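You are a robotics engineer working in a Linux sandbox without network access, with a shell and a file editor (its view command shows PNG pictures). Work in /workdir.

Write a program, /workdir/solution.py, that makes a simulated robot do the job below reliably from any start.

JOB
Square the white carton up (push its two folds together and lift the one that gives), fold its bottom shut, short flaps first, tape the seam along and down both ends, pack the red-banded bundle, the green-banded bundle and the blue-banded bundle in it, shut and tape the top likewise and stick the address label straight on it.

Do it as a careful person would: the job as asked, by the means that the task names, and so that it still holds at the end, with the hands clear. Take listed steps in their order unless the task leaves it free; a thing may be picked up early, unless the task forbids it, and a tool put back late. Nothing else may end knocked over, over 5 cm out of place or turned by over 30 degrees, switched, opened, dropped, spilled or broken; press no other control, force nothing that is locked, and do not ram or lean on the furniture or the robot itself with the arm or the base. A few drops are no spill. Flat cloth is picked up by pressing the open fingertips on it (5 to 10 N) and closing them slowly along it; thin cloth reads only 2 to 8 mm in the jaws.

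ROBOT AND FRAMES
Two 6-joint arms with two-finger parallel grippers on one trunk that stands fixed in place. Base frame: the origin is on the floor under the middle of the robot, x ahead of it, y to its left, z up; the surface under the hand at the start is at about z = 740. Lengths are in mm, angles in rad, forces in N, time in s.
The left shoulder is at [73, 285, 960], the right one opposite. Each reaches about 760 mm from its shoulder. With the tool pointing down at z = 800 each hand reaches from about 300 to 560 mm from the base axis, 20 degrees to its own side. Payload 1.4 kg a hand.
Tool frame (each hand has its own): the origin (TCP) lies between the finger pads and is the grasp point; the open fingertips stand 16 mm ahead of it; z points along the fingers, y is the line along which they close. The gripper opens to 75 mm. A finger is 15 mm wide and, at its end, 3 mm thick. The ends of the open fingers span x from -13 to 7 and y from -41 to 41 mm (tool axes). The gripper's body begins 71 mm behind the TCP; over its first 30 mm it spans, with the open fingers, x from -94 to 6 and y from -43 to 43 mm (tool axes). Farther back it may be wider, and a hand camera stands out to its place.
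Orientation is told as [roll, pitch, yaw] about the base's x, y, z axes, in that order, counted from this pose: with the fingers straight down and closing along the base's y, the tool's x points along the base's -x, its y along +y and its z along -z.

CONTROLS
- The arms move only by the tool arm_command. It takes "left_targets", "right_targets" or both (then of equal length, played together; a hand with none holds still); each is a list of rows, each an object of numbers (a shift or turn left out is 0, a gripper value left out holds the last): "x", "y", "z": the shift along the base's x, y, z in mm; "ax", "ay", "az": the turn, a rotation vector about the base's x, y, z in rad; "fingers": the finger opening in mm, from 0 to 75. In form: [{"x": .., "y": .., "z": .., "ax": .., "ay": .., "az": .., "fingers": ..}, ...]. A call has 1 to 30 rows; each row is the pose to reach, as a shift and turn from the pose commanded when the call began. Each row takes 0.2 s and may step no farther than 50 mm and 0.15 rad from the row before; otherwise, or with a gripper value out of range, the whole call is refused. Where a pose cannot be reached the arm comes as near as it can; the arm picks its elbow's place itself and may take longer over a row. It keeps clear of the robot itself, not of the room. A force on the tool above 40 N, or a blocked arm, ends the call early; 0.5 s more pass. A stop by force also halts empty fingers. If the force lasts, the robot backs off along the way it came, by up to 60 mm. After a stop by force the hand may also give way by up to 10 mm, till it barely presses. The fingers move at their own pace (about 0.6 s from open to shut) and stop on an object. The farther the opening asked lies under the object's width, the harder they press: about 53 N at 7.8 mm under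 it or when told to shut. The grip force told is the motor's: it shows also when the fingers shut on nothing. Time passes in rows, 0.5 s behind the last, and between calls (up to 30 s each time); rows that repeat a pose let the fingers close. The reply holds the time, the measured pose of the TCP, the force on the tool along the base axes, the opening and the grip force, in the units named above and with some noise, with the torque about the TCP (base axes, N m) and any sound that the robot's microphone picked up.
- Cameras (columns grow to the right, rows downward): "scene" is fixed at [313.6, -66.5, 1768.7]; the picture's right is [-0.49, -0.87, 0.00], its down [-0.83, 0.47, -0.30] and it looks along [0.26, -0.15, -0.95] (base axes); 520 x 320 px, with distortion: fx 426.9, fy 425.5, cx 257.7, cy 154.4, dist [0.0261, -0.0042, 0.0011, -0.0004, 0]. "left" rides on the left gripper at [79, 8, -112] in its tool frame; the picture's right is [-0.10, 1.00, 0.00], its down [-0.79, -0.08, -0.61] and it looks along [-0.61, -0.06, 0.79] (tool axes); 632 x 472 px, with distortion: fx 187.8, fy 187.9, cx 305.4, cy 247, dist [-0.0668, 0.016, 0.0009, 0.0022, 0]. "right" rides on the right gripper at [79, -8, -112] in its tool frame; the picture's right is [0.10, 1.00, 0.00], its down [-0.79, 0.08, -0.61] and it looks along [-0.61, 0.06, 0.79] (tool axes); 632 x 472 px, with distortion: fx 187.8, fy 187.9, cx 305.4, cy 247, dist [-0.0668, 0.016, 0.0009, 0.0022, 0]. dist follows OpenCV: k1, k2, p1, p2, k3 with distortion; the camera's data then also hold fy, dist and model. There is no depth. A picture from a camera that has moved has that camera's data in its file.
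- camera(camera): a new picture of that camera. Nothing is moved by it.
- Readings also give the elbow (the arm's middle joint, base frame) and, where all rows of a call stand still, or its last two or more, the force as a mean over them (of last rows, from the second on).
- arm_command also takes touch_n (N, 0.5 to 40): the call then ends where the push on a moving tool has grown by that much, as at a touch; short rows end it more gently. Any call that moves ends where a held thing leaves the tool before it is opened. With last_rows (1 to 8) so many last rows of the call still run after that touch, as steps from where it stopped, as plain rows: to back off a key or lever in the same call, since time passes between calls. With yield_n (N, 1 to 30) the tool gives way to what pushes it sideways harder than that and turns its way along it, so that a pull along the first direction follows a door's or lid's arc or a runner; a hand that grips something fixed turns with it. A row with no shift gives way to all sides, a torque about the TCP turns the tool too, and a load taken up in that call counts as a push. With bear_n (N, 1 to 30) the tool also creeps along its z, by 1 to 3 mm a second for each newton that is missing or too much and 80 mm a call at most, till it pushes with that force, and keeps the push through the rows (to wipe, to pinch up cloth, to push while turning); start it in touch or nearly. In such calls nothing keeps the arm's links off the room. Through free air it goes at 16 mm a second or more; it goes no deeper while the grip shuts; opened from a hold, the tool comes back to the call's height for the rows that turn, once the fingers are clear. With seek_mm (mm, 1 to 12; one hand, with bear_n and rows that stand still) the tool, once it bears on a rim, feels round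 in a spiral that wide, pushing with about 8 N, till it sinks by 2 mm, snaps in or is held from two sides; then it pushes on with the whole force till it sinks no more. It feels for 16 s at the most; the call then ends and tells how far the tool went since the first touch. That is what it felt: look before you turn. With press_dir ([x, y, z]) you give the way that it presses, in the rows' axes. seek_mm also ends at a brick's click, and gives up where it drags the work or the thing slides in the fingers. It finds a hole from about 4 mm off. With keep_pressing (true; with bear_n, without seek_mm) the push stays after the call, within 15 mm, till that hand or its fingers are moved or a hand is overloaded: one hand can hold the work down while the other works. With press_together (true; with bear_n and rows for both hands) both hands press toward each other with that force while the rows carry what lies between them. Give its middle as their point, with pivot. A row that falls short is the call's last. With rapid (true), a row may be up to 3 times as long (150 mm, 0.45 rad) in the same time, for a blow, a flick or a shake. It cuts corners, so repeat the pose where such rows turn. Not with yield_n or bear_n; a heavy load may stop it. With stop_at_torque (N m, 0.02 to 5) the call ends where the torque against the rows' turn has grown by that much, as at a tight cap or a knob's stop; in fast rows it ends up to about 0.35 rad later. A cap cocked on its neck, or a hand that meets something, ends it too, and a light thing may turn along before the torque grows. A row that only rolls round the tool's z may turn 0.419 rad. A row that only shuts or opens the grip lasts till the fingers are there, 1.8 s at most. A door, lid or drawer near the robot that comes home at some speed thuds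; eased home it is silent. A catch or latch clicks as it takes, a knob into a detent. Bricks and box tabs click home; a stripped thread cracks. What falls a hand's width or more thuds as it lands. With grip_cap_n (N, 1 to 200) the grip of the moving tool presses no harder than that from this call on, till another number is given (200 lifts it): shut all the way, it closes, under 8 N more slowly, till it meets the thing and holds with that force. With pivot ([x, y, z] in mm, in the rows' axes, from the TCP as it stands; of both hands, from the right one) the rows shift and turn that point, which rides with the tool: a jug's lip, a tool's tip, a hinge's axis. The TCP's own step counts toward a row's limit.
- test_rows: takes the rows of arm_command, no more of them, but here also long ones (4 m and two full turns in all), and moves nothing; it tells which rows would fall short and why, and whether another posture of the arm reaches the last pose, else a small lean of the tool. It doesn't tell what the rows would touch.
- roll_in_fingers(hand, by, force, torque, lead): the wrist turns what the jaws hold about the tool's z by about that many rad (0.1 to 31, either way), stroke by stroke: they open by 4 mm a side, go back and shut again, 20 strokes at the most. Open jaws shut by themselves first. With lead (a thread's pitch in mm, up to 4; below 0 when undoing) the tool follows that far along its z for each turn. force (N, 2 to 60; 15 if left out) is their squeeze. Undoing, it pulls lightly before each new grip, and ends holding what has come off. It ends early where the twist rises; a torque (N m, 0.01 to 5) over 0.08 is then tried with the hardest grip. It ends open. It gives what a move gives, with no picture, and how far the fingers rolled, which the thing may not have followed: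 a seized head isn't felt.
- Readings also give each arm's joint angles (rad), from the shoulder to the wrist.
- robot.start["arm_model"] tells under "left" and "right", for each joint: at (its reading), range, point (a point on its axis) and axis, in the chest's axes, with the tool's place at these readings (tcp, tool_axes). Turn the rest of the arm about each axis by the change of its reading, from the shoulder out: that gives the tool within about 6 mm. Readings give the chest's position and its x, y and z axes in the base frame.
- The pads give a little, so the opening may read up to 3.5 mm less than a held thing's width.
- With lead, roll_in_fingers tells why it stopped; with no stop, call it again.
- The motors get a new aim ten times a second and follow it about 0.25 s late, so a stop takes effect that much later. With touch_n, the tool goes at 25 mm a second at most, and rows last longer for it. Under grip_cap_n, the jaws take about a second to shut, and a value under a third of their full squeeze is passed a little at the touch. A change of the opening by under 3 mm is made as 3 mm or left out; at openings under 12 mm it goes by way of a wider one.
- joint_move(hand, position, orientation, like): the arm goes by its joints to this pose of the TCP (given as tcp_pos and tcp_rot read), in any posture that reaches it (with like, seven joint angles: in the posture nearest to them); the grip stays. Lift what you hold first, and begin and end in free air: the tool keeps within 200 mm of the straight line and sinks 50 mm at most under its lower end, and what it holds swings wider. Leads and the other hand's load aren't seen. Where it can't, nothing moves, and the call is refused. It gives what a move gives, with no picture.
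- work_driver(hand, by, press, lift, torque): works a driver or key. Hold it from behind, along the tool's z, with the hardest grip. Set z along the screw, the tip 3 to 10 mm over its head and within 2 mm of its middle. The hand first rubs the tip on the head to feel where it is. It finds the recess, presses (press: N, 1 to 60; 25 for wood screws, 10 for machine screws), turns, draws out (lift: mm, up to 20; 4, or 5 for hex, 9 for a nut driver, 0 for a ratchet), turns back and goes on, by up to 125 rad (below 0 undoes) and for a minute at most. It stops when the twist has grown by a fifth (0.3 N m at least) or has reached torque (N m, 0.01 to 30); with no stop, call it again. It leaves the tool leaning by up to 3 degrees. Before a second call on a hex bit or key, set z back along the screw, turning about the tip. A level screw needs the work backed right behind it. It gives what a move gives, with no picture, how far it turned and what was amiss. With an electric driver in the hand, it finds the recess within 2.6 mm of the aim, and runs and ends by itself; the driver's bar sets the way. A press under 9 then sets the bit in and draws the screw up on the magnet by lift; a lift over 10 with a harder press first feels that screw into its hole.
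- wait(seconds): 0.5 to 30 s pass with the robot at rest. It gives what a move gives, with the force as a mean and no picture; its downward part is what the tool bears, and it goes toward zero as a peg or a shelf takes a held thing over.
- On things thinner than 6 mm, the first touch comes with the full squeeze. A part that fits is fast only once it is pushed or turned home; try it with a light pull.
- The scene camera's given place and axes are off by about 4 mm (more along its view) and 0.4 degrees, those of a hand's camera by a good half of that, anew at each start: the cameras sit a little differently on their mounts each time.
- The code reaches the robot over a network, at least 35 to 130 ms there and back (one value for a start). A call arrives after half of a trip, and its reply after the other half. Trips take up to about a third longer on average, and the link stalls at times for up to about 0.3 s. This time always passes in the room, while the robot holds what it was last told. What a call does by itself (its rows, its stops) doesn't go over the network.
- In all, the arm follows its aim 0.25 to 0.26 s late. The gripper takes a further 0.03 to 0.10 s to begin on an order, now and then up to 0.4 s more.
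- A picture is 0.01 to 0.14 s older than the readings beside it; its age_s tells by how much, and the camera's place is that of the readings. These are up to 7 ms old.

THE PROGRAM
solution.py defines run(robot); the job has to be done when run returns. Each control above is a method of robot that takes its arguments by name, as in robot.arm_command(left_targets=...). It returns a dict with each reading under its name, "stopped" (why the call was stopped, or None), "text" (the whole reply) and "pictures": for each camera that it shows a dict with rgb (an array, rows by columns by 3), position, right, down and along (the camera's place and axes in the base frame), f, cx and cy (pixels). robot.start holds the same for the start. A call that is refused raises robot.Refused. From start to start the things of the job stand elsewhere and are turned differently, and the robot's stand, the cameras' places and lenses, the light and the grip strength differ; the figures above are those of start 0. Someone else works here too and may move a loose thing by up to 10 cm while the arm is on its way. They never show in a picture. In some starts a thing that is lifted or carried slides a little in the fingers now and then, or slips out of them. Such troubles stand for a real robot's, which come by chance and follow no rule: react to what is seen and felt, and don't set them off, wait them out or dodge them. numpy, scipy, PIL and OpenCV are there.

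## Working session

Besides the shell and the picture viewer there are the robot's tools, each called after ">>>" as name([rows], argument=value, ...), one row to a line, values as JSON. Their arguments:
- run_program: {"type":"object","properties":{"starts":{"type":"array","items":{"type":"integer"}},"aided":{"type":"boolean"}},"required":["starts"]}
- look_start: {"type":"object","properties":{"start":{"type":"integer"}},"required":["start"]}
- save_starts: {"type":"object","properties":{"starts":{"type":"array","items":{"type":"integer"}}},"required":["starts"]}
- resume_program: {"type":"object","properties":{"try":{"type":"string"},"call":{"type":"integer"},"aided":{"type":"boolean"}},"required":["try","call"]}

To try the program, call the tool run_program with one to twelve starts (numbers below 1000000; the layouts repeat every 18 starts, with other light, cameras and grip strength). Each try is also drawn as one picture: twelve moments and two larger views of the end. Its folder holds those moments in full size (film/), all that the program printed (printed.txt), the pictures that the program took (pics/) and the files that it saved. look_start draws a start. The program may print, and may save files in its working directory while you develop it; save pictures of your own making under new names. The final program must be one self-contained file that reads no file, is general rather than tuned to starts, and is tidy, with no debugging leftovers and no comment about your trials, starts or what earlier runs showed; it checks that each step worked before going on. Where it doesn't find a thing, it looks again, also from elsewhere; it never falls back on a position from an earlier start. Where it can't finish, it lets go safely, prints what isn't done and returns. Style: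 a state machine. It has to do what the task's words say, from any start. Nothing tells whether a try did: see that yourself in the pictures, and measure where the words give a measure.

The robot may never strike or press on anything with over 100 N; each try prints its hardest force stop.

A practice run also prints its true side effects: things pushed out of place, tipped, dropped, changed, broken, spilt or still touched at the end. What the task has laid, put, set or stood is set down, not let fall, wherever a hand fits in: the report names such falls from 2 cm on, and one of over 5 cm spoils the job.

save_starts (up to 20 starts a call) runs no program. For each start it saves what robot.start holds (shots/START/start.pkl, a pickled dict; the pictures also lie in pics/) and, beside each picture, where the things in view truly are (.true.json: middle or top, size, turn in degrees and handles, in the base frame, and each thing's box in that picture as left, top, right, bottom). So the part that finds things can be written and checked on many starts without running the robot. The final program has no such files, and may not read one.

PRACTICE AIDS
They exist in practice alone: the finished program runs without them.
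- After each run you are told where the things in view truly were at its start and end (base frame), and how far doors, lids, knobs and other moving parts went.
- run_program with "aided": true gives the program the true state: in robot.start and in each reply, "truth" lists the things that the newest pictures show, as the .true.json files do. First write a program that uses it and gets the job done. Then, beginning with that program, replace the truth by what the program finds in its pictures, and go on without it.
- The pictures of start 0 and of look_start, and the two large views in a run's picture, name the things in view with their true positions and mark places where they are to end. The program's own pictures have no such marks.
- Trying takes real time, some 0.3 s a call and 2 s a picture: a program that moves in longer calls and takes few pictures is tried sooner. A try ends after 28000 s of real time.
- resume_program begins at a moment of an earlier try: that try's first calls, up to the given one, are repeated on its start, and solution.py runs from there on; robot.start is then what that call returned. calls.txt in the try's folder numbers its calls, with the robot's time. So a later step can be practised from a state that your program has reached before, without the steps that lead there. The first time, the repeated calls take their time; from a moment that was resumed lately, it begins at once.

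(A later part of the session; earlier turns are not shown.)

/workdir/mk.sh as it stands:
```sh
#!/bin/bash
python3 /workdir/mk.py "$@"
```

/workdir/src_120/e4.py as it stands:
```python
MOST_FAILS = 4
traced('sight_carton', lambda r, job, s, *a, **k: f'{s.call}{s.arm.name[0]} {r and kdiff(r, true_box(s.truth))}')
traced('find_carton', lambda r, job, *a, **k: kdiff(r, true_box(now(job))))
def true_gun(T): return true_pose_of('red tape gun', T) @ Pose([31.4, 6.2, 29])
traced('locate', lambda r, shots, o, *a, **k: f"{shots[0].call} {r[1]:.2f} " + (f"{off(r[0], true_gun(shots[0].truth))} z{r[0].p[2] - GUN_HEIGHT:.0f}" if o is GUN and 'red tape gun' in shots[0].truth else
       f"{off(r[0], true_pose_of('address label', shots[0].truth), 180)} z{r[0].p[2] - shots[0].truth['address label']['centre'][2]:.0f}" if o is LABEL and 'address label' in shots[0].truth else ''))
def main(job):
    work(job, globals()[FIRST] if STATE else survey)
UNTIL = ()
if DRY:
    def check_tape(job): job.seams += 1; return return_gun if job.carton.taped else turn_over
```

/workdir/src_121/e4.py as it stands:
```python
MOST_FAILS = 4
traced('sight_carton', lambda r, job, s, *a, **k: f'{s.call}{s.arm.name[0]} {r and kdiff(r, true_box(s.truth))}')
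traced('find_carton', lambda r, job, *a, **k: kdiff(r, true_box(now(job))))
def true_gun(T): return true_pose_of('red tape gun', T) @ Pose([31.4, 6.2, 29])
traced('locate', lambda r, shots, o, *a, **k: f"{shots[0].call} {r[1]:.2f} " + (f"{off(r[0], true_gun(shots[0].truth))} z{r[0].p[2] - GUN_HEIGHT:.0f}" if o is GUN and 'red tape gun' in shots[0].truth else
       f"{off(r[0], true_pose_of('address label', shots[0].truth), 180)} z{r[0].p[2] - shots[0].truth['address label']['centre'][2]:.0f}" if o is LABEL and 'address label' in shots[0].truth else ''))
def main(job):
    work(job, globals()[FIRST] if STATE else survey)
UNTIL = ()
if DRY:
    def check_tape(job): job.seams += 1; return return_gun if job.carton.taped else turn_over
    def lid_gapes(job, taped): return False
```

```bash
cd /workdir; cat src/h_bundles.py src/e_things.py
```

```text
# ---------------------------------------------------------------- sliding things on the table

DRAW_OPENING = 34


def pitched(degrees):
    return about(Y, np.asarray(degrees) * DEG) @ READ_UPRIGHT


def drag(job, arm, corners, force):
    """Presses the fingertips on something that lies on the table, and draws it along from corner to corner."""
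    job.move(arm, corners[0], push=-3 * Z, speed=40)
    steps = [Step(corners[0], -force * Z)]
    for start, end in zip(corners, corners[1:]):
        pull = 0.3 * force * unit(end.p - start.p + 1e-6)
        steps += [Step(start.toward(end, part), pull - force * Z) for part in (0.1, 0.4, 0.7, 1)]
    job.follow({arm: steps}, 60)
    job.follow({arm: [Step(arm.true_pose()), Step(arm.true_pose() + 45 * Z)]}, 80)


def plan_draw(job, arm, ignore, spots, shift):
    """The score and the tool pose for drawing a thing by a shift, with the fingertips on one of some spots of its top."""
    turns = (about(Z, np.arange(0, 360, 15) * DEG)[:, None] @ pitched(span(60, 10))).reshape(-1, 3, 3)
    tips = hand_balls(DRAW_OPENING)[NEAR_TIP > 15]
    lowest = ((turns @ tips[:, :3].T)[:, 2] - tips[:, 3]).min(-1, keepdims=True)
    tools = join(*(Pose(spot * (X + Y) - turns @ TIP * (X + Y) + (spot[2] - lowest) * Z, turns) for spot in spots))
    ease = np.min([job.rate(arm, tools + by, opening=DRAW_OPENING, touching=True, ignore=ignore)
                   for by in (35 * Z, 0 * Z, shift, shift + 45 * Z)], 0)
    best = (np.minimum(ease, 0.7) + 0.4 * tools.R[:, 2, 2] ** 2 * (ease > 0.2)).argmax()
    return min(ease[best], 0.6) if ease[best] > 0.2 else -9, tools[best]


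def draw_along(job, arm, tool, opening, shift, force, correction=lambda: 0):
    """Draws a thing along; the correction gives how far it lies off its place, as seen from above it."""
    if not holds_lid(job):
        job.rest(job.other(arm))
    job.travel(arm, tool + 40 * Z, opening)
    tool = tool + correction()
    job.move(arm, tool + 25 * Z)
    job.settle(arm, 4, 2)
    drag(job, arm, [tool, tool + shift], force)


# ---------------------------------------------------------------- handling the bundles

def both_ways(poses):
    return join(poses, Pose(R=about(Z, math.pi)) @ poses)


def bundle_grips():
    """Grips of a bundle, a row for each place and pitch, with the holds that they turn into, and their costs.

    The first of a row is square; the others are askew, and the bundle turns true as the fingers shut.
    """
    rows, slants = grid((0, -20, 20, -32, 32), span(70, 10)), grid((0, -10, 10, -15, 15), (0, -11, 11, -22, 22))
    middles, turns = Pose(rows[:, None, :1] * X + 17 * Z), pitched(rows[:, 1])[:, None]
    square = Pose((6 + np.abs(slants[:, :1]) / 2 + 0 * rows[:, None, :1]) * Z, turns.repeat(len(slants), 1))
    grips = middles @ Pose(R=about(Z, slants[:, 1] * DEG) @ about(X, slants[:, 0] * DEG)) @ square
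    balls, shifts = hand_balls(74), span(8, 2)[:, None] * Y
    room = np.array([(bundle_block(Pose()).distance((grips + shift).at(balls[:, :3])) - balls[:, 3]).min(-1)
                     for shift in shifts])
    cost = (np.abs(rows) @ [1 / 200, 1 / 600] + np.maximum(np.abs(rows[:, 1]) - 45, 0) / 150)[:, None]
    cost = cost + np.abs(slants) @ [1 / 70, 1 / 90] + np.maximum(5 - room.max(0), 0) ** 2 / 25
    centred = shifts[(room - np.abs(shifts[:, 1:2, None]) / 100).argmax(0)]
    return both_ways(grips + centred), both_ways(middles @ square), np.tile(cost, (2, 1))


BUNDLE_BALLS = grid((-40, -13, 13, 40), (-18.5, 18.5), (9, 25), [9])
FOOT = grid((-49, -16, 16, 49), (-27.5, 0, 27.5), [17])
GRIPS, HOLDS, GRIP_COSTS = bundle_grips()
PACK_GRIPS = {colour: both_ways(stack([Pose([x, 0, 30], pitched(pitch))]))      # they leave the hand room in the carton
              for colour, (x, pitch) in zip(BANDS, ((-35, -8), (32, 10), (-10, 4)))}
SHELF_PLACES = slid(Pose(SHELF_TOP * Z), grid((92, 116), (-105, -10, 85), (-15, 0, 15)))
CROSSING = np.array([(290, -215, 900), (130, -135, 940)])      # where the table comes nearest to the shelf


def grip_scores(job, arm, colour, pose, grips):
    """Scores grips of a bundle at a pose, and the way down to them."""
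    options = dict(opening=70, touching=True, ignore=('arm', 'bundle ' + colour))
    return np.minimum(*(job.rate(arm, pose @ grips + height * Z, **options) for height in (0, 45)))


def bundle_worth(job, arm, colour, pose):
    """Scores all grips of a bundle at a pose, less their costs."""
    scores = grip_scores(job, arm, colour, pose, GRIPS)
    return np.where(scores > 0.15, np.minimum(scores, 0.8) - GRIP_COSTS, -9)


def tip_flat(job, colour, pose):
    """Tips a bundle that stands on its side flat again, by drawing the shut fingers across its top."""
    name, options = 'bundle ' + colour, []
    job.things[name] = block(pose, (-49, -17, 0), (49, 17, 55))
    for arm, way in product(job.arms, (pose.R[:, 1], -pose.R[:, 1])):
        ease, tool = plan_draw(job, arm, ('arm', name), [pose.p + 4 * way + 55 * Z], 70 * way)
        room = job.table_room((pose + 45 * way).at(FOOT), (name,))
        options.append((ease + min(room, 20) / 30 - way[0] / 10, arm, tool, way))
    score, arm, tool, way = max(options, key=lambda option: option[0])
    job.trace('tip flat', round(score, 2), way)
    if score < -2:
        raise Failed(f'the {colour}-banded bundle stands on its side')
    draw_along(job, arm, tool, 0, 70 * way, 4)
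    job.note_bundle(colour, pose + 45 * way)


def find_bundle(job, colour):
    """Looks for a bundle where it was last, and then all over the table and the shelf."""
    for _ in range(3):
        pose = job.bundles[colour]
        arm = job.nearer_arm(pose.p)
        job.rest(job.other(arm))
        shots = [job.look_from(arm, pose.at(FOOT + 20 * Z), (170, 260))]
        tipped = locate_tipped(shots, colour, pose, 130)
        if not tipped:
            break
        tip_flat(job, colour, tipped + (pose.p - tipped.p) * Z)
    found = locate_bundle(shots, colour, pose, 130)
    if not found:
        job.rest(job.left)
        found = locate_bundle(overview(job), colour, flat_pose(450, -150, 0), (350, 500))
    if not found:
        shot = job.look_from(job.right, SHELF_PLACES.at(BUNDLE * Z), (230, 360), 0.8)
        found = locate_bundle([shot], colour, flat_pose(100, -20, 0, SHELF_TOP), (70, 200))
    if not found:
        raise Failed(f'the {colour}-banded bundle is lost')
    job.note_bundle(colour, found)


def see_bundle(job, arm, colour):
    """A bundle's pose as seen from the hand that stands over it."""
    planned = job.bundles[colour]
    pose = locate_bundle([job.shot(arm)], colour, planned, 120, rise=5 if planned.p[2] < TABLE + 20 else 1)
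    job.note_bundle(colour, pose or planned)
    if not pose or np.max(np.divide(planned.gap(pose), (30, 0.3))) > 1:
        find_bundle(job, colour)
        raise Failed(f'the {colour}-banded bundle is not where it was')
    return pose


def pick_bundle(job, arm, colour, grip, hold):
    """Takes a bundle up with a grip that leaves it in this hold."""
    job.rest(job.other(arm))
    job.travel(arm, job.bundles[colour] @ grip + 50 * Z, 74)
    pose = see_bundle(job, arm, colour)
    if arm.reach(pose @ grip)[1] < -0.01:
        raise Failed(f'the {colour}-banded bundle lies beyond this grip')
    job.move(arm, pose @ grip + 38 * Z)
    job.settle(arm, 3, 2)
    job.settle(arm, 5.5)
    job.move(arm, pose @ grip, speed=60)
    if lag(arm)[2] < 16:
        job.settle(arm, 4, 2)
    job.trace('at the bundle')
    if lag(arm)[2] > 6 or norm(lag(arm)) > 11 or not 46 < job.grip(arm, 0) < 67:
        job.grip(arm, 74)
        job.shift(arm, 60 * Z)
        find_bundle(job, colour)
        raise Failed(f'the {colour}-banded bundle was not gripped')
    job.take(arm, 'bundle ' + colour, hold, BUNDLE_BALLS, 0.8)
    job.shift(arm, 45 * Z, speed=80)


def carry_bundle(job, arm, pose, margin=18.0):
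    """Takes a bundle to a pose of the tool, keeping it above the table or the shelf as far as can be."""
    here, there = (SHELF.distance(one.p * [1, 1, 0] + (SHELF_TOP - 5) * Z) < 30 for one in (arm.aim.pose, pose))
    for spot in CROSSING[::1 if there else -1] if here != there else ():
        poses = Pose(spot, TURNS[TURNS[:, 2, 2] < -0.3])
        q, score = arm.reach(poses)[0], job.rate(arm, poses)
        effort = norm(q - arm.q) + norm(q - arm.reach(pose)[0])
        if score.max() > 0.7:
            job.travel(arm, poses[np.where(score > 0.7, effort, np.inf).argmin()], margin=margin)
    job.travel(arm, pose, margin=margin)


def lay_bundle(job, arm, colour, hold, goal):
    """Lays a bundle down, and sees where it has come to lie."""
    carry_bundle(job, arm, goal @ hold + 30 * Z)
    job.settle(arm, 4, 2)
    job.move(arm, goal @ hold, speed=40)
    job.grip(arm, 72)
    job.note_bundle(colour, goal)
    job.shift(arm, 50 * Z)
    found = locate_bundle([job.shot(arm)], colour, goal, 30)
    job.note_bundle(colour, found) if found else find_bundle(job, colour)


def move_bundle(job, colour, goals, worth, good, least):
    """Carries a bundle to the goal of most worth that is good. Tells whether a grip above the least served."""
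    goals, worth = goals[worth > 0], np.tile(worth[worth > 0], 2)
    goals, options = join(goals, goals @ Pose(R=about(Z, math.pi))), []
    for arm in job.arms:
        scores = bundle_worth(job, arm, colour, job.bundles[colour])
        usable = np.flatnonzero(scores.max(1) > least)
        ease = arm.reach(goals[:, None] @ HOLDS[usable, 0])[1] / 0.2
        total = np.where(ease > 0.25, worth[:, None] + 0.3 * np.minimum(ease, 1) + scores.max(1)[usable], -9)
        for k in np.flatnonzero(total.max(1, initial=-9) > -9):
            options += [(total[k, n], arm, goals[k], usable[n], scores[usable[n]].argmax())
                        for n in np.argsort(-total[k])[:4] if total[k, n] > -9]
    for _, arm, goal, number, slant in sorted(options, key=lambda option: -option[0])[:400]:
        if grip_scores(job, arm, colour, goal, HOLDS[[number], slant])[0] > 0.3 and good(goal):
            pick_bundle(job, arm, colour, GRIPS[number, slant], HOLDS[number, slant])
            lay_bundle(job, arm, colour, HOLDS[number, slant], goal)
            return True
    return False


def to_shelf(job, colour, least):
    room = np.min([np.full(len(SHELF_PLACES.p), 60.0)]
                  + [bundle_block(pose).distance(SHELF_PLACES.at(FOOT)).min(-1)
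                     for other, pose in job.bundles.items() if other != colour], 0)
    ease = grip_scores(job, job.right, colour, SHELF_PLACES[:, None], PACK_GRIPS[colour]).max(1)
    kept = (SHELF_PLACES.p[:, 1] < -100) & (colour != 'blue')       # the blue one's grip is at ease only there
    worth = np.where(room > 22, np.clip(ease, 0, 0.8) + 0.6 * (ease > 0.3) + 0.9 * ~kept + 0.1, -1)
    return move_bundle(job, colour, SHELF_PLACES, worth - norm(SHELF_PLACES.p - job.bundles[colour].p) / 1500,
                       lambda goal: True, least)


def into_reach(job, colour, least):
    """Lays a bundle where it can be taken from above."""
    pose = job.bundles[colour]
    goals = slid(pose, grid(span(240, 30), span(240, 30), np.arange(0, 180, 30)))
    room = job.table_room(goals.at(FOOT), ('bundle ' + colour,))
    free = (room > 12) & (np.maximum(*np.divide(pose.gap(goals), [[50], [0.9]])) > 1)
    goals, room = goals[free], room[free]
    upright = HOLDS[(HOLDS.R[:, 0, 2, 2] < -0.75) & (HOLDS.p[:, 0, 0] == 0), 0]
    ease = np.max([np.clip(arm.reach(goals[:, None] @ upright)[1] / 0.2, 0, 1).sum(1) for arm in job.arms], 0)
    worth = np.minimum(ease / 6, 1) + np.minimum(room, 40) / 100 - norm(goals.p - pose.p) / 1000 - 0.5
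    return move_bundle(job, colour, goals, worth, lambda goal: max(
        grip_scores(job, arm, colour, goal, upright).max() for arm in job.arms) > 0.5, least)


def draw_nearer(job, colour, least):
    """Draws a bundle to where it can be gripped better, with the shut fingers hooked behind it or pressed on it."""
    def grippable(pose):
        return max(-0.7, *(bundle_worth(job, arm, colour, pose).max() for arm in job.arms))

    def correction():
        seen = locate_bundle([job.shot(arm)], colour, pose, 25, rise=5)
        return (seen or pose).p - pose.p

    pose, name, balls, options = job.bundles[colour], 'bundle ' + colour, hand_balls(0), []
    for out, far in product((X, -X, Y, -Y), (60, 110)):
        shift = -far * pose.R @ out
        room = job.table_room((pose + np.outer((0, 0.5, 1), shift)).at(FOOT), (name,))
        gain = grippable(pose + shift) - grippable(pose)
        ways = ((out * (BUNDLE / 2 + 12) + (BUNDLE - 6) * Z, 0.4, 3, 0),
                (out * (42 - BUNDLE / 2) + (BUNDLE + 10) * Z, 0.75, 9, 0.9))
        for arm, (spot, steep, force, cost) in product(job.arms, ways) if room.min() > min(0, room[0] - 3) else ():
            tools = placed(spot, TURNS[TURNS[:, 2, 2] < -steep], TIP)
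            tools = pose @ tools[(bundle_block(Pose()).distance(tools.at(balls[:, :3])) > balls[:, 3]).all(-1)] + -8 * Z
            ease = np.min([job.rate(arm, tools + by, opening=0, touching=True, ignore=('arm', name))
                           for by in (40 * Z, 0 * Z, shift, shift + 45 * Z)], 0)
            worth = np.where((ease > 0.3) & (gain > least), np.minimum(ease, 0.9) + 0.2 * tools.R[:, 2, 2] ** 2, -9)
            options.append((worth.max() + gain - cost, arm, tools[worth.argmax()], 1.1 * shift, force))
    worth, arm, tool, shift, force = max(options, key=lambda option: option[0], default=(-9,) * 5)
    if worth < -1:
        return False
    job.trace('hook', round(worth, 2), tool.R[:, 2], shift, force)
    draw_along(job, arm, tool, 0, shift, force, correction)
    job.note_bundle(colour, pose + shift)
    find_bundle(job, colour)
    return True


def bring_on(job, colours):
    """Brings one of these bundles to the shelf or a step toward it, by the surest means that has not worn out."""
    means = ((to_shelf, 0.4), (into_reach, 0.4), (to_shelf, 0.15), (into_reach, 0.15), (draw_nearer, 0.25),
             (to_shelf, -1), (into_reach, -1), (draw_nearer, -0.2))
    for (move, least), colour in sorted(product(means, colours), key=lambda way: job.visits[way[0][0], way[1]] // 2):
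        job.visits[move, colour] += 1
        if move(job, colour, least):
            return
        job.visits[move, colour] -= 1
    raise Failed('no bundle can be reached')


def shelve(job):
    """Makes room on the table: the bundles wait on the robot's own shelf till the carton is ready."""
    for colour in BANDS:
        if 'bundle ' + colour not in job.things:
            find_bundle(job, colour)
    lying = [colour for colour, pose in job.bundles.items() if pose.p[2] < TABLE + 20]
    if not lying:
        return place_flat
    bring_on(job, lying)
    return shelve


# ---------------------------------------------------------------- the other things

def flat_outline():
    """The upper faces of the flat carton's flaps; x runs from its left fold to the right, y to its top."""
    def corner(x, y):
        return x, y, 6.3 + 5.2 * min(x + 185, 150) / 150

    rows = []
    for side in (1, -1):
        for x0, x1, end in ((-183, -38, 123.5), (-32.4, 183, 127.2)):
            rows += edge(corner(x0, side * end), corner(x1, side * end), side * Y)
            rows += edge(corner(x0, side * 51), corner(x0, side * end), -X)
            rows += edge(corner(x1, side * 51), corner(x1, side * end), X)
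    return Outline(whiteness, rows)


FLAT = flat_outline()


def band_rows(x=18.5, y=28.0, z=32.5):
    """The band round a bundle, which lies along x."""
    rows = []
    for s in (1, -1):
        rows += edge((s * x, -y, z), (s * x, y, z), s * X, spacing=4)
        for height, out, face, across in ((z, s * Y, Z, s * Y), (z, Z, s * Y, Z), (0, -Z, s * Y, 0 * Z)):
            rows += edge((-x, s * y, height), (x, s * y, height), out, face, across, 4)
        for end in (1, -1):
            rows += edge((end * x, s * y, 0), (end * x, s * y, z), end * X, s * Y, spacing=4)
    return rows


BANDS = {'red': Outline(redness, band_rows()), 'green': Outline(greenness, band_rows()),
         'blue': Outline(blueness, band_rows())}
TIPPED_BANDS = {name: Outline(band.colour, band_rows(y=17.0, z=55.5)) for name, band in BANDS.items()}


def gun_outline():
    """The red hub and handle of the tape gun, which lies on its side; x runs from the handle to the hub."""
    ways = about(Z, np.arange(36) * 10 * DEG)
    rows = [(37 * R[:, 0] + 26 * Z, R[:, 1], R[:, 0], Z, 0 * Z) for R in ways]
    rows += edge((-192, -35, 14), (-192, -13, 14), -X, Z, -X)
    for y, out in ((-35, -Y), (-13, Y)):
        rows += edge((-192, y, 14), (-64, y, 14), out, Z, out, 6)
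        rows += edge((-192, y, -14), (-64, y, -14), -Z, out, spacing=6)
    return Outline(redness, rows)


GUN, GUN_HEIGHT = gun_outline(), TABLE + 29
LABEL, LABEL_HEIGHT = Outline(whiteness, rectangle((-38, -57), (38, 57), 0)), TABLE + 75    # -y is its free end
LEAN = Pose(2 * Z, about(X, 59.2 * DEG))    # the leaflet's sheet, from the middle of its lower edge
LEAFLET = Outline(whiteness, edge((-210, 0, 0), (210, 0, 0), -Y, spacing=10)
                  + edge((-210, 0, 0), (-210, 190, 0), -X, spacing=10)
                  + edge((210, 0, 0), (210, 190, 0), X, spacing=10)).at(LEAN)
TABLE_SIDE = Outline(warmth, edge((0, -250, 0), (0, 350, 0), -X, spacing=10))
BUNDLE = np.array([98.0, 55.0, 34.0])


def locate_bundle(shots, colour, pose, reach, rise=0.01):
    """A bundle's pose near a first one, or None."""
    band = BANDS[colour]
    found, part = locate(shots, band, pose, reach, 90, 9, rise=rise)
    inner, outer = (middle([shot.colour_at(band.colour, found.at(grid((-x, x), span(22, 11), [32.5]))) for shot in shots])
                    for x in (14, 34))
    return slid(found, (0, 0, 180 * (found.R[:, 0] @ pose.R[:, 0] < 0))) if part > 0.35 and inner > outer + 0.12 else None


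def locate_tipped(shots, colour, pose, reach):
    """A bundle's pose if it stands on its side rather than lies flat, else None."""
    (found, part), (_, flat) = (locate(shots, bands[colour], pose, reach, 90, 9, rise=5) for bands in (TIPPED_BANDS, BANDS))
    return found if part > max(0.75, flat + 0.03) else None


def bundle_block(pose):
    return block(pose, BUNDLE * [-0.5, -0.5, 0], BUNDLE * [0.5, 0.5, 1])


def gun_blocks(pose):
    return {'gun body': block(pose, (-60, -75, -29), (125, 58, 29)),
            'gun handle': block(pose, (-195, -38, -29), (-60, -10, 15))}
```

```bash
cd /workdir; ./mk.sh e4.py; tail -14 solution.py | cut -c1-120; grep -c STATE solution.py; cp -r src src_122
```

```text
    Arm.true_pose = lambda self, bent=None, errors=None: self.aim.pose if bent is None and self.aim else _tp(self, bent,
MOST_FAILS = 12
traced('sight_carton', lambda r, job, s, *a, **k: f'{s.call}{s.arm.name[0]} {r and kdiff(r, true_box(s.truth))}')
traced('find_carton', lambda r, job, *a, **k: kdiff(r, true_box(now(job))))
def true_gun(T): return true_pose_of('red tape gun', T) @ Pose([31.4, 6.2, 29])
traced('locate', lambda r, shots, o, *a, **k: f"{shots[0].call} {r[1]:.2f} " + (f"{off(r[0], true_gun(shots[0].truth))} 
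       f"{off(r[0], true_pose_of('address label', shots[0].truth), 180)} z{r[0].p[2] - shots[0].truth['address label']['
def main(job):
    work(job, globals()[FIRST] if STATE else survey)
UNTIL = ()
if DRY:
    def check_tape(job): job.seams += 1; return return_gun if job.carton.taped else turn_over
    def lid_gapes(job, taped): return False
    def locate_tipped(*a, **k): return None
4
```

>>> run_program(starts=[180,182,183,184,186,187,188,191,192,193,194,197], aided=true)

```text
start 180: the program ran to its end; ended at 1502 s after 781 calls; force stops 0; side effects: none; picture: runs/122_start180/film.png
truly, at the start (base frame, mm): red-banded bundle middle [694.0, -12.0, 757.0], turned -123.0 degrees; white carton inside top [479.0, -303.0, 818.0], turned -173.0 degrees; green-banded bundle middle [444.0, -148.0, 757.0], turned -157.0 degrees; blue-banded bundle middle [647.0, -138.0, 757.0], turned 94.0 degrees; address label middle [766.0, -201.0, 815.0], turned -109.0 degrees; white carton back bottom flap middle [325.0, -278.0, 751.0], turned to 0.0 degrees (shut 90.0, open 0.0); white carton right bottom flap middle [291.0, -287.0, 744.0], turned to -0.0 degrees (shut 90.0, open 0.0); white carton back wall middle [336.0, -366.0, 751.0], turned to 178.0 degrees (shut 90.0, open 0.0); white carton back top flap middle [348.0, -455.0, 751.0], turned to 0.0 degrees (shut 90.0, open 0.0); white carton front bottom flap middle [474.0, -259.0, 742.0], turned to 0.0 degrees (shut 90.0, open 0.0); white carton left bottom flap middle [509.0, -259.0, 748.0], turned to 0.0 degrees (shut 90.0, open 0.0); white carton left wall middle [520.0, -343.0, 748.0], turned to 2.0 degrees (shut 90.0, open 0.0); white carton front top flap middle [496.0,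 -435.0, 742.0], turned to 0.0 degrees (shut 90.0, open 0.0); white carton left top flap middle [531.0, -427.0, 748.0], turned to 0.0 degrees (shut 90.0, open 0.0); red tape gun middle [223.0, -677.0, 769.0], turned -36.0 degrees
truly, at the end (base frame, mm): white carton middle [283.0, -230.0, 792.0], turned 66.0 degrees; address label middle [325.0, -245.0, 845.0], turned -24.0 degrees; white carton left top flap middle [323.0, -326.0, 839.0], turned to 89.7 degrees (shut 90.0, open 0.0); white carton front top flap middle [318.0, -246.0, 843.0], turned to 90.0 degrees (shut 90.0, open 0.0); white carton left wall middle [309.0, -361.0, 792.0], turned to 87.4 degrees (shut 90.0, open 0.0); white carton back top flap middle [391.0, -272.0, 843.0], turned to 89.6 degrees (shut 90.0, open 0.0); white carton right top flap middle [386.0, -192.0, 839.0], turned to 89.7 degrees (shut 90.0, open 0.0); white carton back wall middle [426.0, -287.0, 792.0], turned to 92.6 degrees (shut 90.0, open 0.0)
truly, parts that move: white carton back bottom flap turns from 90 (shut) to 0 (open) degrees: 0 at the start, -4.2 to 90.3 on the way, 90 at the end; white carton right bottom flap turns from 90 (shut) to 0 (open) degrees: -0 at the start, -0 to 104 on the way, 89.7 at the end; white carton back wall turns from 90 (shut) to 0 (open) degrees: 178 at the start, 45 to 178 on the way, 92.6 at the end; white carton back top flap turns from 90 (shut) to 0 (open) degrees: 0 at the start, -2.7 to 90.3 on the way, 89.6 at the end; white carton front bottom flap turns from 90 (shut) to 0 (open) degrees: 0 at the start, -1.9 to 90 on the way, 90 at the end; white carton left bottom flap turns from 90 (shut) to 0 (open) degrees: 0 at the start, -5.8 to 101.4 on the way, 89.7 at the end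; white carton left wall turns from 90 (shut) to 0 (open) degrees: 2 at the start, 2 to 135 on the way, 87.4 at the end; white carton front top flap turns from 90 (shut) to 0 (open) degrees: 0 at the start, -7.3 to 90.3 on the way, 90 at the end

start 182: the program ran to its end; ended at 1445 s after 844 calls; force stops 0; side effects: none; picture: runs/122_start182/film.png
truly, at the start (base frame, mm): red-banded bundle middle [573.0, 25.0, 757.0], turned 38.0 degrees; white carton inside top [370.0, -274.0, 818.0], turned -159.0 degrees; green-banded bundle middle [546.0, -172.0, 757.0], turned -129.0 degrees; blue-banded bundle middle [599.0, -282.0, 757.0], turned 128.0 degrees; address label middle [667.0, -33.0, 815.0], turned -127.0 degrees; white carton front bottom flap middle [354.0, -232.0, 742.0], turned to 0.0 degrees (shut 90.0, open 0.0); white carton back bottom flap middle [214.0, -285.0, 751.0], turned to 0.0 degrees (shut 90.0, open 0.0); white carton left bottom flap middle [388.0, -224.0, 748.0], turned to 0.0 degrees (shut 90.0, open 0.0); white carton back wall middle [245.0, -368.0, 751.0], turned to 178.0 degrees (shut 90.0, open 0.0); white carton left wall middle [418.0, -303.0, 748.0], turned to 2.0 degrees (shut 90.0, open 0.0); white carton right bottom flap middle [182.0, -301.0, 744.0], turned to -0.0 degrees (shut 90.0, open 0.0); white carton right wall middle [212.0, -381.0, 744.0], turned to 2.0 degrees (shut 90.0, open 0.0); white carton front top flap middle [417.0, -399.0, 742.0], turned to 0.0 degrees (shut 90.0, open 0.0); white carton back top flap middle [277.0, -451.0, 751.0], turned to 0.0 degrees (shut 90.0, open 0.0); white carton left top flap middle [448.0, -383.0, 748.0], turned to 0.0 degrees (shut 90.0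, open 0.0); white carton right top flap middle [242.0, -460.0, 744.0], turned to -0.0 degrees (shut 90.0, open 0.0)
truly, at the end (base frame, mm): white carton middle [354.0, -187.0, 792.0], turned 84.0 degrees; address label middle [400.0, -193.0, 845.0], turned 175.0 degrees; white carton left top flap middle [424.0, -270.0, 839.0], turned to 89.8 degrees (shut 90.0, open 0.0); white carton left wall middle [420.0, -308.0, 792.0], turned to 91.1 degrees (shut 90.0, open 0.0); white carton front top flap middle [392.0, -191.0, 843.0], turned to 90.1 degrees (shut 90.0, open 0.0); white carton back top flap middle [469.0, -202.0, 843.0], turned to 89.7 degrees (shut 90.0, open 0.0); red tape gun middle [206.0, -597.0, 769.0], turned -47.0 degrees
truly, parts that move: white carton front bottom flap turns from 90 (shut) to 0 (open) degrees: 0 at the start, -1.9 to 90 on the way, 90 at the end; white carton back bottom flap turns from 90 (shut) to 0 (open) degrees: 0 at the start, -3.6 to 90.3 on the way, 90 at the end; white carton left bottom flap turns from 90 (shut) to 0 (open) degrees: 0 at the start, -5.2 to 101.4 on the way, 89.7 at the end; white carton back wall turns from 90 (shut) to 0 (open) degrees: 178 at the start, 45 to 178 on the way, 88.9 at the end; white carton left wall turns from 90 (shut) to 0 (open) degrees: 2 at the start, 2 to 135 on the way, 91.1 at the end; white carton right bottom flap turns from 90 (shut) to 0 (open) degrees: -0 at the start, -0 to 103.2 on the way, 89.7 at the end; white carton right wall turns from 90 (shut) to 0 (open) degrees: 2 at the start, 2 to 135 on the way, 91.1 at the end; white carton front top flap turns from 90 (shut) to 0 (open) degrees: 0 at the start, -0.8 to 90.3 on the way, 90.1 at the end

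start 183: the program ran to its end; ended at 1324 s after 675 calls; force stops 0; side effects: none; picture: runs/122_start183/film.png
truly, at the start (base frame, mm): white carton middle [305.0, -297.0, 742.0], turned -97.0 degrees; red-banded bundle middle [530.0, 49.0, 757.0], turned 23.0 degrees; white carton inside top [260.0, -292.0, 818.0], turned -97.0 degrees; green-banded bundle middle [372.0, -62.0, 757.0], turned -128.0 degrees; blue-banded bundle middle [519.0, -120.0, 757.0], turned -28.0 degrees; address label middle [632.0, -171.0, 815.0], turned -129.0 degrees; white carton left wall middle [309.0, -262.0, 748.0], turned to 2.0 degrees (shut 90.0, open 0.0); white carton left bottom flap middle [225.0, -252.0, 748.0], turned to 0.0 degrees (shut 90.0, open 0.0); white carton front bottom flap middle [217.0, -286.0, 742.0], turned to 0.0 degrees (shut 90.0, open 0.0); white carton left top flap middle [393.0, -272.0, 748.0], turned to 0.0 degrees (shut 90.0, open 0.0); white carton front top flap middle [393.0, -308.0, 742.0], turned to 0.0 degrees (shut 90.0, open 0.0); white carton back wall middle [287.0, -446.0, 751.0], turned to 178.0 degrees (shut 90.0, open 0.0); white carton back bottom flap middle [199.0, -435.0, 751.0], turned to 0.0 degrees (shut 90.0, open 0.0); white carton back top flap middle [375.0, -456.0, 751.0], turned to 0.0 degrees (shut 90.0, open 0.0); white carton right bottom flap middle [198.0, -470.0, 744.0], turned to -0.0 degrees (shut 90.0, open 0.0); red tape gun middle [63.0, -574.0, 769.0], turned -25.0 degrees
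truly, at the end (base frame, mm): white carton middle [312.0, -274.0, 792.0], turned 75.0 degrees; address label middle [357.0, -284.0, 845.0], turned 165.0 degrees; white carton left top flap middle [366.0, -362.0, 839.0], turned to 89.7 degrees (shut 90.0, open 0.0); white carton front top flap middle [349.0, -284.0, 843.0], turned to 90.0 degrees (shut 90.0, open 0.0); white carton back top flap middle [425.0, -298.0, 843.0], turned to 89.6 degrees (shut 90.0, open 0.0); white carton left wall middle [358.0, -399.0, 792.0], turned to 87.4 degrees (shut 90.0, open 0.0); white carton right top flap middle [407.0, -220.0, 839.0], turned to 89.7 degrees (shut 90.0, open 0.0); white carton back wall middle [462.0, -308.0, 792.0], turned to 92.6 degrees (shut 90.0, open 0.0); white carton right wall middle [416.0, -183.0, 792.0], turned to 87.4 degrees (shut 90.0, open 0.0); carton leaflet middle [597.0, -544.0, 873.0], turned -139.0 degrees; red tape gun middle [60.0, -576.0, 769.0], turned -24.0 degrees
truly, parts that move: white carton left wall turns from 90 (shut) to 0 (open) degrees: 2 at the start, 2 to 135 on the way, 87.4 at the end; white carton left bottom flap turns from 90 (shut) to 0 (open) degrees: 0 at the start, -9.7 to 100.5 on the way, 89.7 at the end; white carton front bottom flap turns from 90 (shut) to 0 (open) degrees: 0 at the start, -1.5 to 90 on the way, 90 at the end; white carton left top flap turns from 90 (shut) to 0 (open) degrees: 0 at the start, 0 to 98.6 on the way, 89.7 at the end; white carton front top flap turns from 90 (shut) to 0 (open) degrees: 0 at the start, -1.6 to 90.3 on the way, 90 at the end; white carton back wall turns from 90 (shut) to 0 (open) degrees: 178 at the start, 45 to 178 on the way, 92.6 at the end; white carton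 back bottom flap turns from 90 (shut) to 0 (open) degrees: 0 at the start, -4.6 to 90.1 on the way, 90 at the end; white carton back top flap turns from 90 (shut) to 0 (open) degrees: 0 at the start, -1.3 to 90 on the way, 89.6 at the end

start 184: the program ran to its end; ended at 1398 s after 712 calls; force stops 0; side effects: none; picture: runs/122_start184/film.png
truly, at the start (base frame, mm): red-banded bundle middle [577.0, -37.0, 757.0], turned -176.0 degrees; white carton inside top [356.0, -330.0, 818.0], turned -137.0 degrees; green-banded bundle middle [432.0, -158.0, 757.0], turned -129.0 degrees; blue-banded bundle middle [559.0, -253.0, 757.0], turned -47.0 degrees; white carton back bottom flap middle [217.0, -401.0, 751.0], turned to 0.0 degrees (shut 90.0, open 0.0); white carton back wall middle [278.0, -465.0, 751.0], turned to 178.0 degrees (shut 90.0, open 0.0); white carton front bottom flap middle [326.0, -298.0, 742.0], turned to 0.0 degrees (shut 90.0, open 0.0); white carton right bottom flap middle [194.0, -428.0, 744.0], turned to -0.0 degrees (shut 90.0, open 0.0); white carton left bottom flap middle [354.0, -276.0, 748.0], turned to 0.0 degrees (shut 90.0, open 0.0); white carton right wall middle [252.0, -489.0, 744.0], turned to 2.0 degrees (shut 90.0, open 0.0); white carton left wall middle [412.0, -338.0, 748.0], turned to 2.0 degrees (shut 90.0, open 0.0); white carton back top flap middle [339.0, -530.0, 751.0], turned to 0.0 degrees (shut 90.0, open 0.0); white carton right top flap middle [310.0, -551.0, 744.0], turned to -0.0 degrees (shut 90.0, open 0.0); white carton front top flap middle [448.0, -427.0, 742.0], turned to 0.0 degrees (shut 90.0, open 0.0); white carton left top flap middle [471.0, -400.0, 748.0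], turned to 0.0 degrees (shut 90.0, open 0.0); red tape gun middle [126.0, -586.0, 769.0], turned -42.0 degrees
truly, at the end (base frame, mm): white carton middle [261.0, -291.0, 792.0], turned 82.0 degrees; address label middle [303.0, -294.0, 845.0], turned 173.0 degrees; white carton left top flap middle [326.0, -370.0, 839.0], turned to 89.7 degrees (shut 90.0, open 0.0); white carton front top flap middle [299.0, -296.0, 843.0], turned to 90.0 degrees (shut 90.0, open 0.0); white carton back top flap middle [376.0, -300.0, 843.0], turned to 89.9 degrees (shut 90.0, open 0.0); white carton left wall middle [322.0, -408.0, 792.0], turned to 87.4 degrees (shut 90.0, open 0.0); white carton right top flap middle [349.0, -225.0, 839.0], turned to 89.7 degrees (shut 90.0, open 0.0); white carton back wall middle [414.0, -305.0, 792.0], turned to 92.6 degrees (shut 90.0, open 0.0); red tape gun middle [112.0, -579.0, 769.0], turned -28.0 degrees; carton leaflet middle [524.0, -601.0, 873.0], turned -133.0 degrees
truly, parts that move: white carton back bottom flap turns from 90 (shut) to 0 (open) degrees: 0 at the start, -4.8 to 90.3 on the way, 90 at the end; white carton back wall turns from 90 (shut) to 0 (open) degrees: 178 at the start, 45 to 178 on the way, 92.6 at the end; white carton front bottom flap turns from 90 (shut) to 0 (open) degrees: 0 at the start, -2 to 90 on the way, 90 at the end; white carton right bottom flap turns from 90 (shut) to 0 (open) degrees: -0 at the start, -0 to 100.4 on the way, 89.7 at the end; white carton left bottom flap turns from 90 (shut) to 0 (open) degrees: 0 at the start, -5.6 to 98.3 on the way, 89.7 at the end; white carton right wall turns from 90 (shut) to 0 (open) degrees: 2 at the start, 2 to 135 on the way, 87.4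 at the end; white carton left wall turns from 90 (shut) to 0 (open) degrees: 2 at the start, 2 to 135 on the way, 87.4 at the end; white carton back top flap turns from 90 (shut) to 0 (open) degrees: 0 at the start, -1.5 to 90.1 on the way, 89.9 at the end

start 186: the program ran to its end; ended at 1732 s after 823 calls; force stops 0; side effects: none; picture: runs/122_start186/film.png
truly, at the start (base frame, mm): red-banded bundle middle [506.0, -210.0, 757.0], turned -76.0 degrees; white carton inside top [280.0, -216.0, 818.0], turned -135.0 degrees; green-banded bundle middle [407.0, -18.0, 757.0], turned 102.0 degrees; blue-banded bundle middle [508.0, 81.0, 757.0], turned -119.0 degrees; address label middle [590.0, -110.0, 815.0], turned -135.0 degrees; white carton back wall middle [205.0, -353.0, 751.0], turned to 178.0 degrees (shut 90.0, open 0.0); white carton left wall middle [336.0, -223.0, 748.0], turned to 2.0 degrees (shut 90.0, open 0.0); white carton front bottom flap middle [248.0, -185.0, 742.0], turned to 0.0 degrees (shut 90.0, open 0.0); white carton front top flap middle [374.0, -310.0, 742.0], turned to 0.0 degrees (shut 90.0, open 0.0); white carton left bottom flap middle [276.0, -163.0, 748.0], turned to 0.0 degrees (shut 90.0, open 0.0); white carton left top flap middle [396.0, -283.0, 748.0], turned to 0.0 degrees (shut 90.0, open 0.0); white carton back bottom flap middle [142.0, -291.0, 751.0], turned to 0.0 degrees (shut 90.0, open 0.0); white carton back top flap middle [268.0, -416.0, 751.0], turned to 0.0 degrees (shut 90.0, open 0.0); carton leaflet middle [505.0, -547.0, 873.0], turned -135.0 degrees; red tape gun middle [30.0, -548.0, 769.0], turned -35.0 degrees; label feeder middle [609.0, -128.0, 777.0], turned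 -135.0 degrees
truly, at the end (base frame, mm): white carton middle [361.0, -256.0, 792.0], turned 93.0 degrees; address label middle [403.0, -258.0, 845.0], turned -178.0 degrees; white carton left top flap middle [443.0, -328.0, 839.0], turned to 89.7 degrees (shut 90.0, open 0.0); white carton front top flap middle [399.0, -254.0, 843.0], turned to 90.0 degrees (shut 90.0, open 0.0); white carton left wall middle [444.0, -367.0, 792.0], turned to 92.1 degrees (shut 90.0, open 0.0); carton leaflet middle [505.0, -547.0, 873.0], turned -135.0 degrees; white carton back top flap middle [477.0, -256.0, 843.0], turned to 89.7 degrees (shut 90.0, open 0.0); white carton right top flap middle [433.0, -181.0, 839.0], turned to 89.7 degrees (shut 90.0, open 0.0); red tape gun middle [31.0, -549.0, 769.0], turned -34.0 degrees
truly, parts that move: white carton back wall turns from 90 (shut) to 0 (open) degrees: 178 at the start, 45 to 178 on the way, 87.9 at the end; white carton left wall turns from 90 (shut) to 0 (open) degrees: 2 at the start, 2 to 135 on the way, 92.1 at the end; white carton front bottom flap turns from 90 (shut) to 0 (open) degrees: 0 at the start, -2 to 90 on the way, 90 at the end; white carton front top flap turns from 90 (shut) to 0 (open) degrees: 0 at the start, -7.1 to 90.3 on the way, 90 at the end; white carton left bottom flap turns from 90 (shut) to 0 (open) degrees: 0 at the start, -5.5 to 99.3 on the way, 89.7 at the end; white carton left top flap turns from 90 (shut) to 0 (open) degrees: 0 at the start, 0 to 101.8 on the way, 89.7 at the end; white carton back bottom flap turns from 90 (shut) to 0 (open) degrees: 0 at the start, -4.2 to 90.3 on the way, 90 at the end; white carton back top flap turns from 90 (shut) to 0 (open) degrees: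 0 at the start, -2.3 to 90.3 on the way, 89.7 at the end

start 187: the program ran to its end; ended at 1418 s after 747 calls; force stops 0; side effects: none; picture: runs/122_start187/film.png
truly, at the start (base frame, mm): red-banded bundle middle [593.0, 129.0, 757.0], turned -144.0 degrees; white carton inside top [389.0, -101.0, 818.0], turned -139.0 degrees; green-banded bundle middle [503.0, 47.0, 757.0], turned -130.0 degrees; blue-banded bundle middle [661.0, -11.0, 757.0], turned 154.0 degrees; address label middle [709.0, -129.0, 815.0], turned -126.0 degrees; white carton back bottom flap middle [247.0, -167.0, 751.0], turned to 0.0 degrees (shut 90.0, open 0.0); white carton back wall middle [306.0, -234.0, 751.0], turned to 178.0 degrees (shut 90.0, open 0.0); white carton right bottom flap middle [224.0, -193.0, 744.0], turned to -0.0 degrees (shut 90.0, open 0.0); white carton front bottom flap middle [360.0, -68.0, 742.0], turned to 0.0 degrees (shut 90.0, open 0.0); white carton left bottom flap middle [389.0, -48.0, 748.0], turned to 0.0 degrees (shut 90.0, open 0.0); white carton left wall middle [445.0, -111.0, 748.0], turned to 2.0 degrees (shut 90.0, open 0.0); white carton back top flap middle [365.0, -300.0, 751.0], turned to 0.0 degrees (shut 90.0, open 0.0); white carton front top flap middle [477.0, -201.0, 742.0], turned to 0.0 degrees (shut 90.0, open 0.0); white carton left top flap middle [501.0, -175.0, 748.0], turned to 0.0 degrees (shut 90.0, open 0.0); red tape gun middle [227.0, -513.0, 769.0], turned -44.0 degrees
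truly, at the end (base frame, mm): white carton middle [295.0, -240.0, 792.0], turned 88.0 degrees; address label middle [341.0, -240.0, 846.0], turned 177.0 degrees; white carton left top flap middle [368.0, -314.0, 839.0], turned to 89.7 degrees (shut 90.0, open 0.0); white carton front top flap middle [334.0, -242.0, 843.0], turned to 90.0 degrees (shut 90.0, open 0.0); white carton left wall middle [368.0, -352.0, 792.0], turned to 87.4 degrees (shut 90.0, open 0.0); white carton back top flap middle [411.0, -238.0, 843.0], turned to 89.5 degrees (shut 90.0, open 0.0); red tape gun middle [218.0, -530.0, 769.0], turned -30.0 degrees; white carton right top flap middle [377.0, -167.0, 839.0], turned to 89.7 degrees (shut 90.0, open 0.0); white carton back wall middle [449.0, -240.0, 792.0], turned to 92.6 degrees (shut 90.0, open 0.0)
truly, parts that move: white carton back bottom flap turns from 90 (shut) to 0 (open) degrees: 0 at the start, -4.7 to 90.2 on the way, 90 at the end; white carton back wall turns from 90 (shut) to 0 (open) degrees: 178 at the start, 45 to 178 on the way, 92.6 at the end; white carton right bottom flap turns from 90 (shut) to 0 (open) degrees: -0 at the start, -0 to 103.6 on the way, 89.7 at the end; white carton front bottom flap turns from 90 (shut) to 0 (open) degrees: 0 at the start, -1.8 to 90 on the way, 90 at the end; white carton left bottom flap turns from 90 (shut) to 0 (open) degrees: 0 at the start, -5.2 to 100.6 on the way, 89.7 at the end; white carton left wall turns from 90 (shut) to 0 (open) degrees: 2 at the start, 2 to 135 on the way, 87.4 at the end; white carton back top flap turns from 90 (shut) to 0 (open) degrees: 0 at the start, -2.5 to 90.1 on the way, 89.5 at the end; white carton front top flap turns from 90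 (shut) to 0 (open) degrees: 0 at the start, -1.8 to 90.3 on the way, 90 at the end

start 188: the program ran to its end; ended at 1513 s after 741 calls; force stops 0; side effects: bundle blue is still touched; bundle green was dropped, not set down; picture: runs/122_start188/film.png
truly, at the start (base frame, mm): white carton middle [256.0, -212.0, 742.0], turned -128.0 degrees; red-banded bundle middle [496.0, 60.0, 757.0], turned -149.0 degrees; white carton inside top [221.0, -184.0, 818.0], turned -128.0 degrees; green-banded bundle middle [533.0, -80.0, 757.0], turned 131.0 degrees; blue-banded bundle middle [448.0, -121.0, 757.0], turned -61.0 degrees; address label middle [660.0, -149.0, 815.0], turned -109.0 degrees; white carton left top flap middle [345.0, -237.0, 748.0], turned to 0.0 degrees (shut 90.0, open 0.0); white carton left wall middle [278.0, -184.0, 748.0], turned to 2.0 degrees (shut 90.0, open 0.0); white carton front top flap middle [326.0, -267.0, 742.0], turned to 0.0 degrees (shut 90.0, open 0.0); white carton left bottom flap middle [212.0, -131.0, 748.0], turned to 0.0 degrees (shut 90.0, open 0.0); white carton front bottom flap middle [187.0, -156.0, 742.0], turned to 0.0 degrees (shut 90.0, open 0.0); white carton back top flap middle [232.0, -384.0, 751.0], turned to 0.0 degrees (shut 90.0, open 0.0); white carton back wall middle [163.0, -329.0, 751.0], turned to 178.0 degrees (shut 90.0, open 0.0); white carton back bottom flap middle [93.0, -274.0, 751.0], turned to 0.0 degrees (shut 90.0, open 0.0); carton leaflet middle [509.0, -487.0, 873.0], turned -126.0 degrees; label feeder middle [684.0, -158.0, 777.0], turned -109.0 degrees
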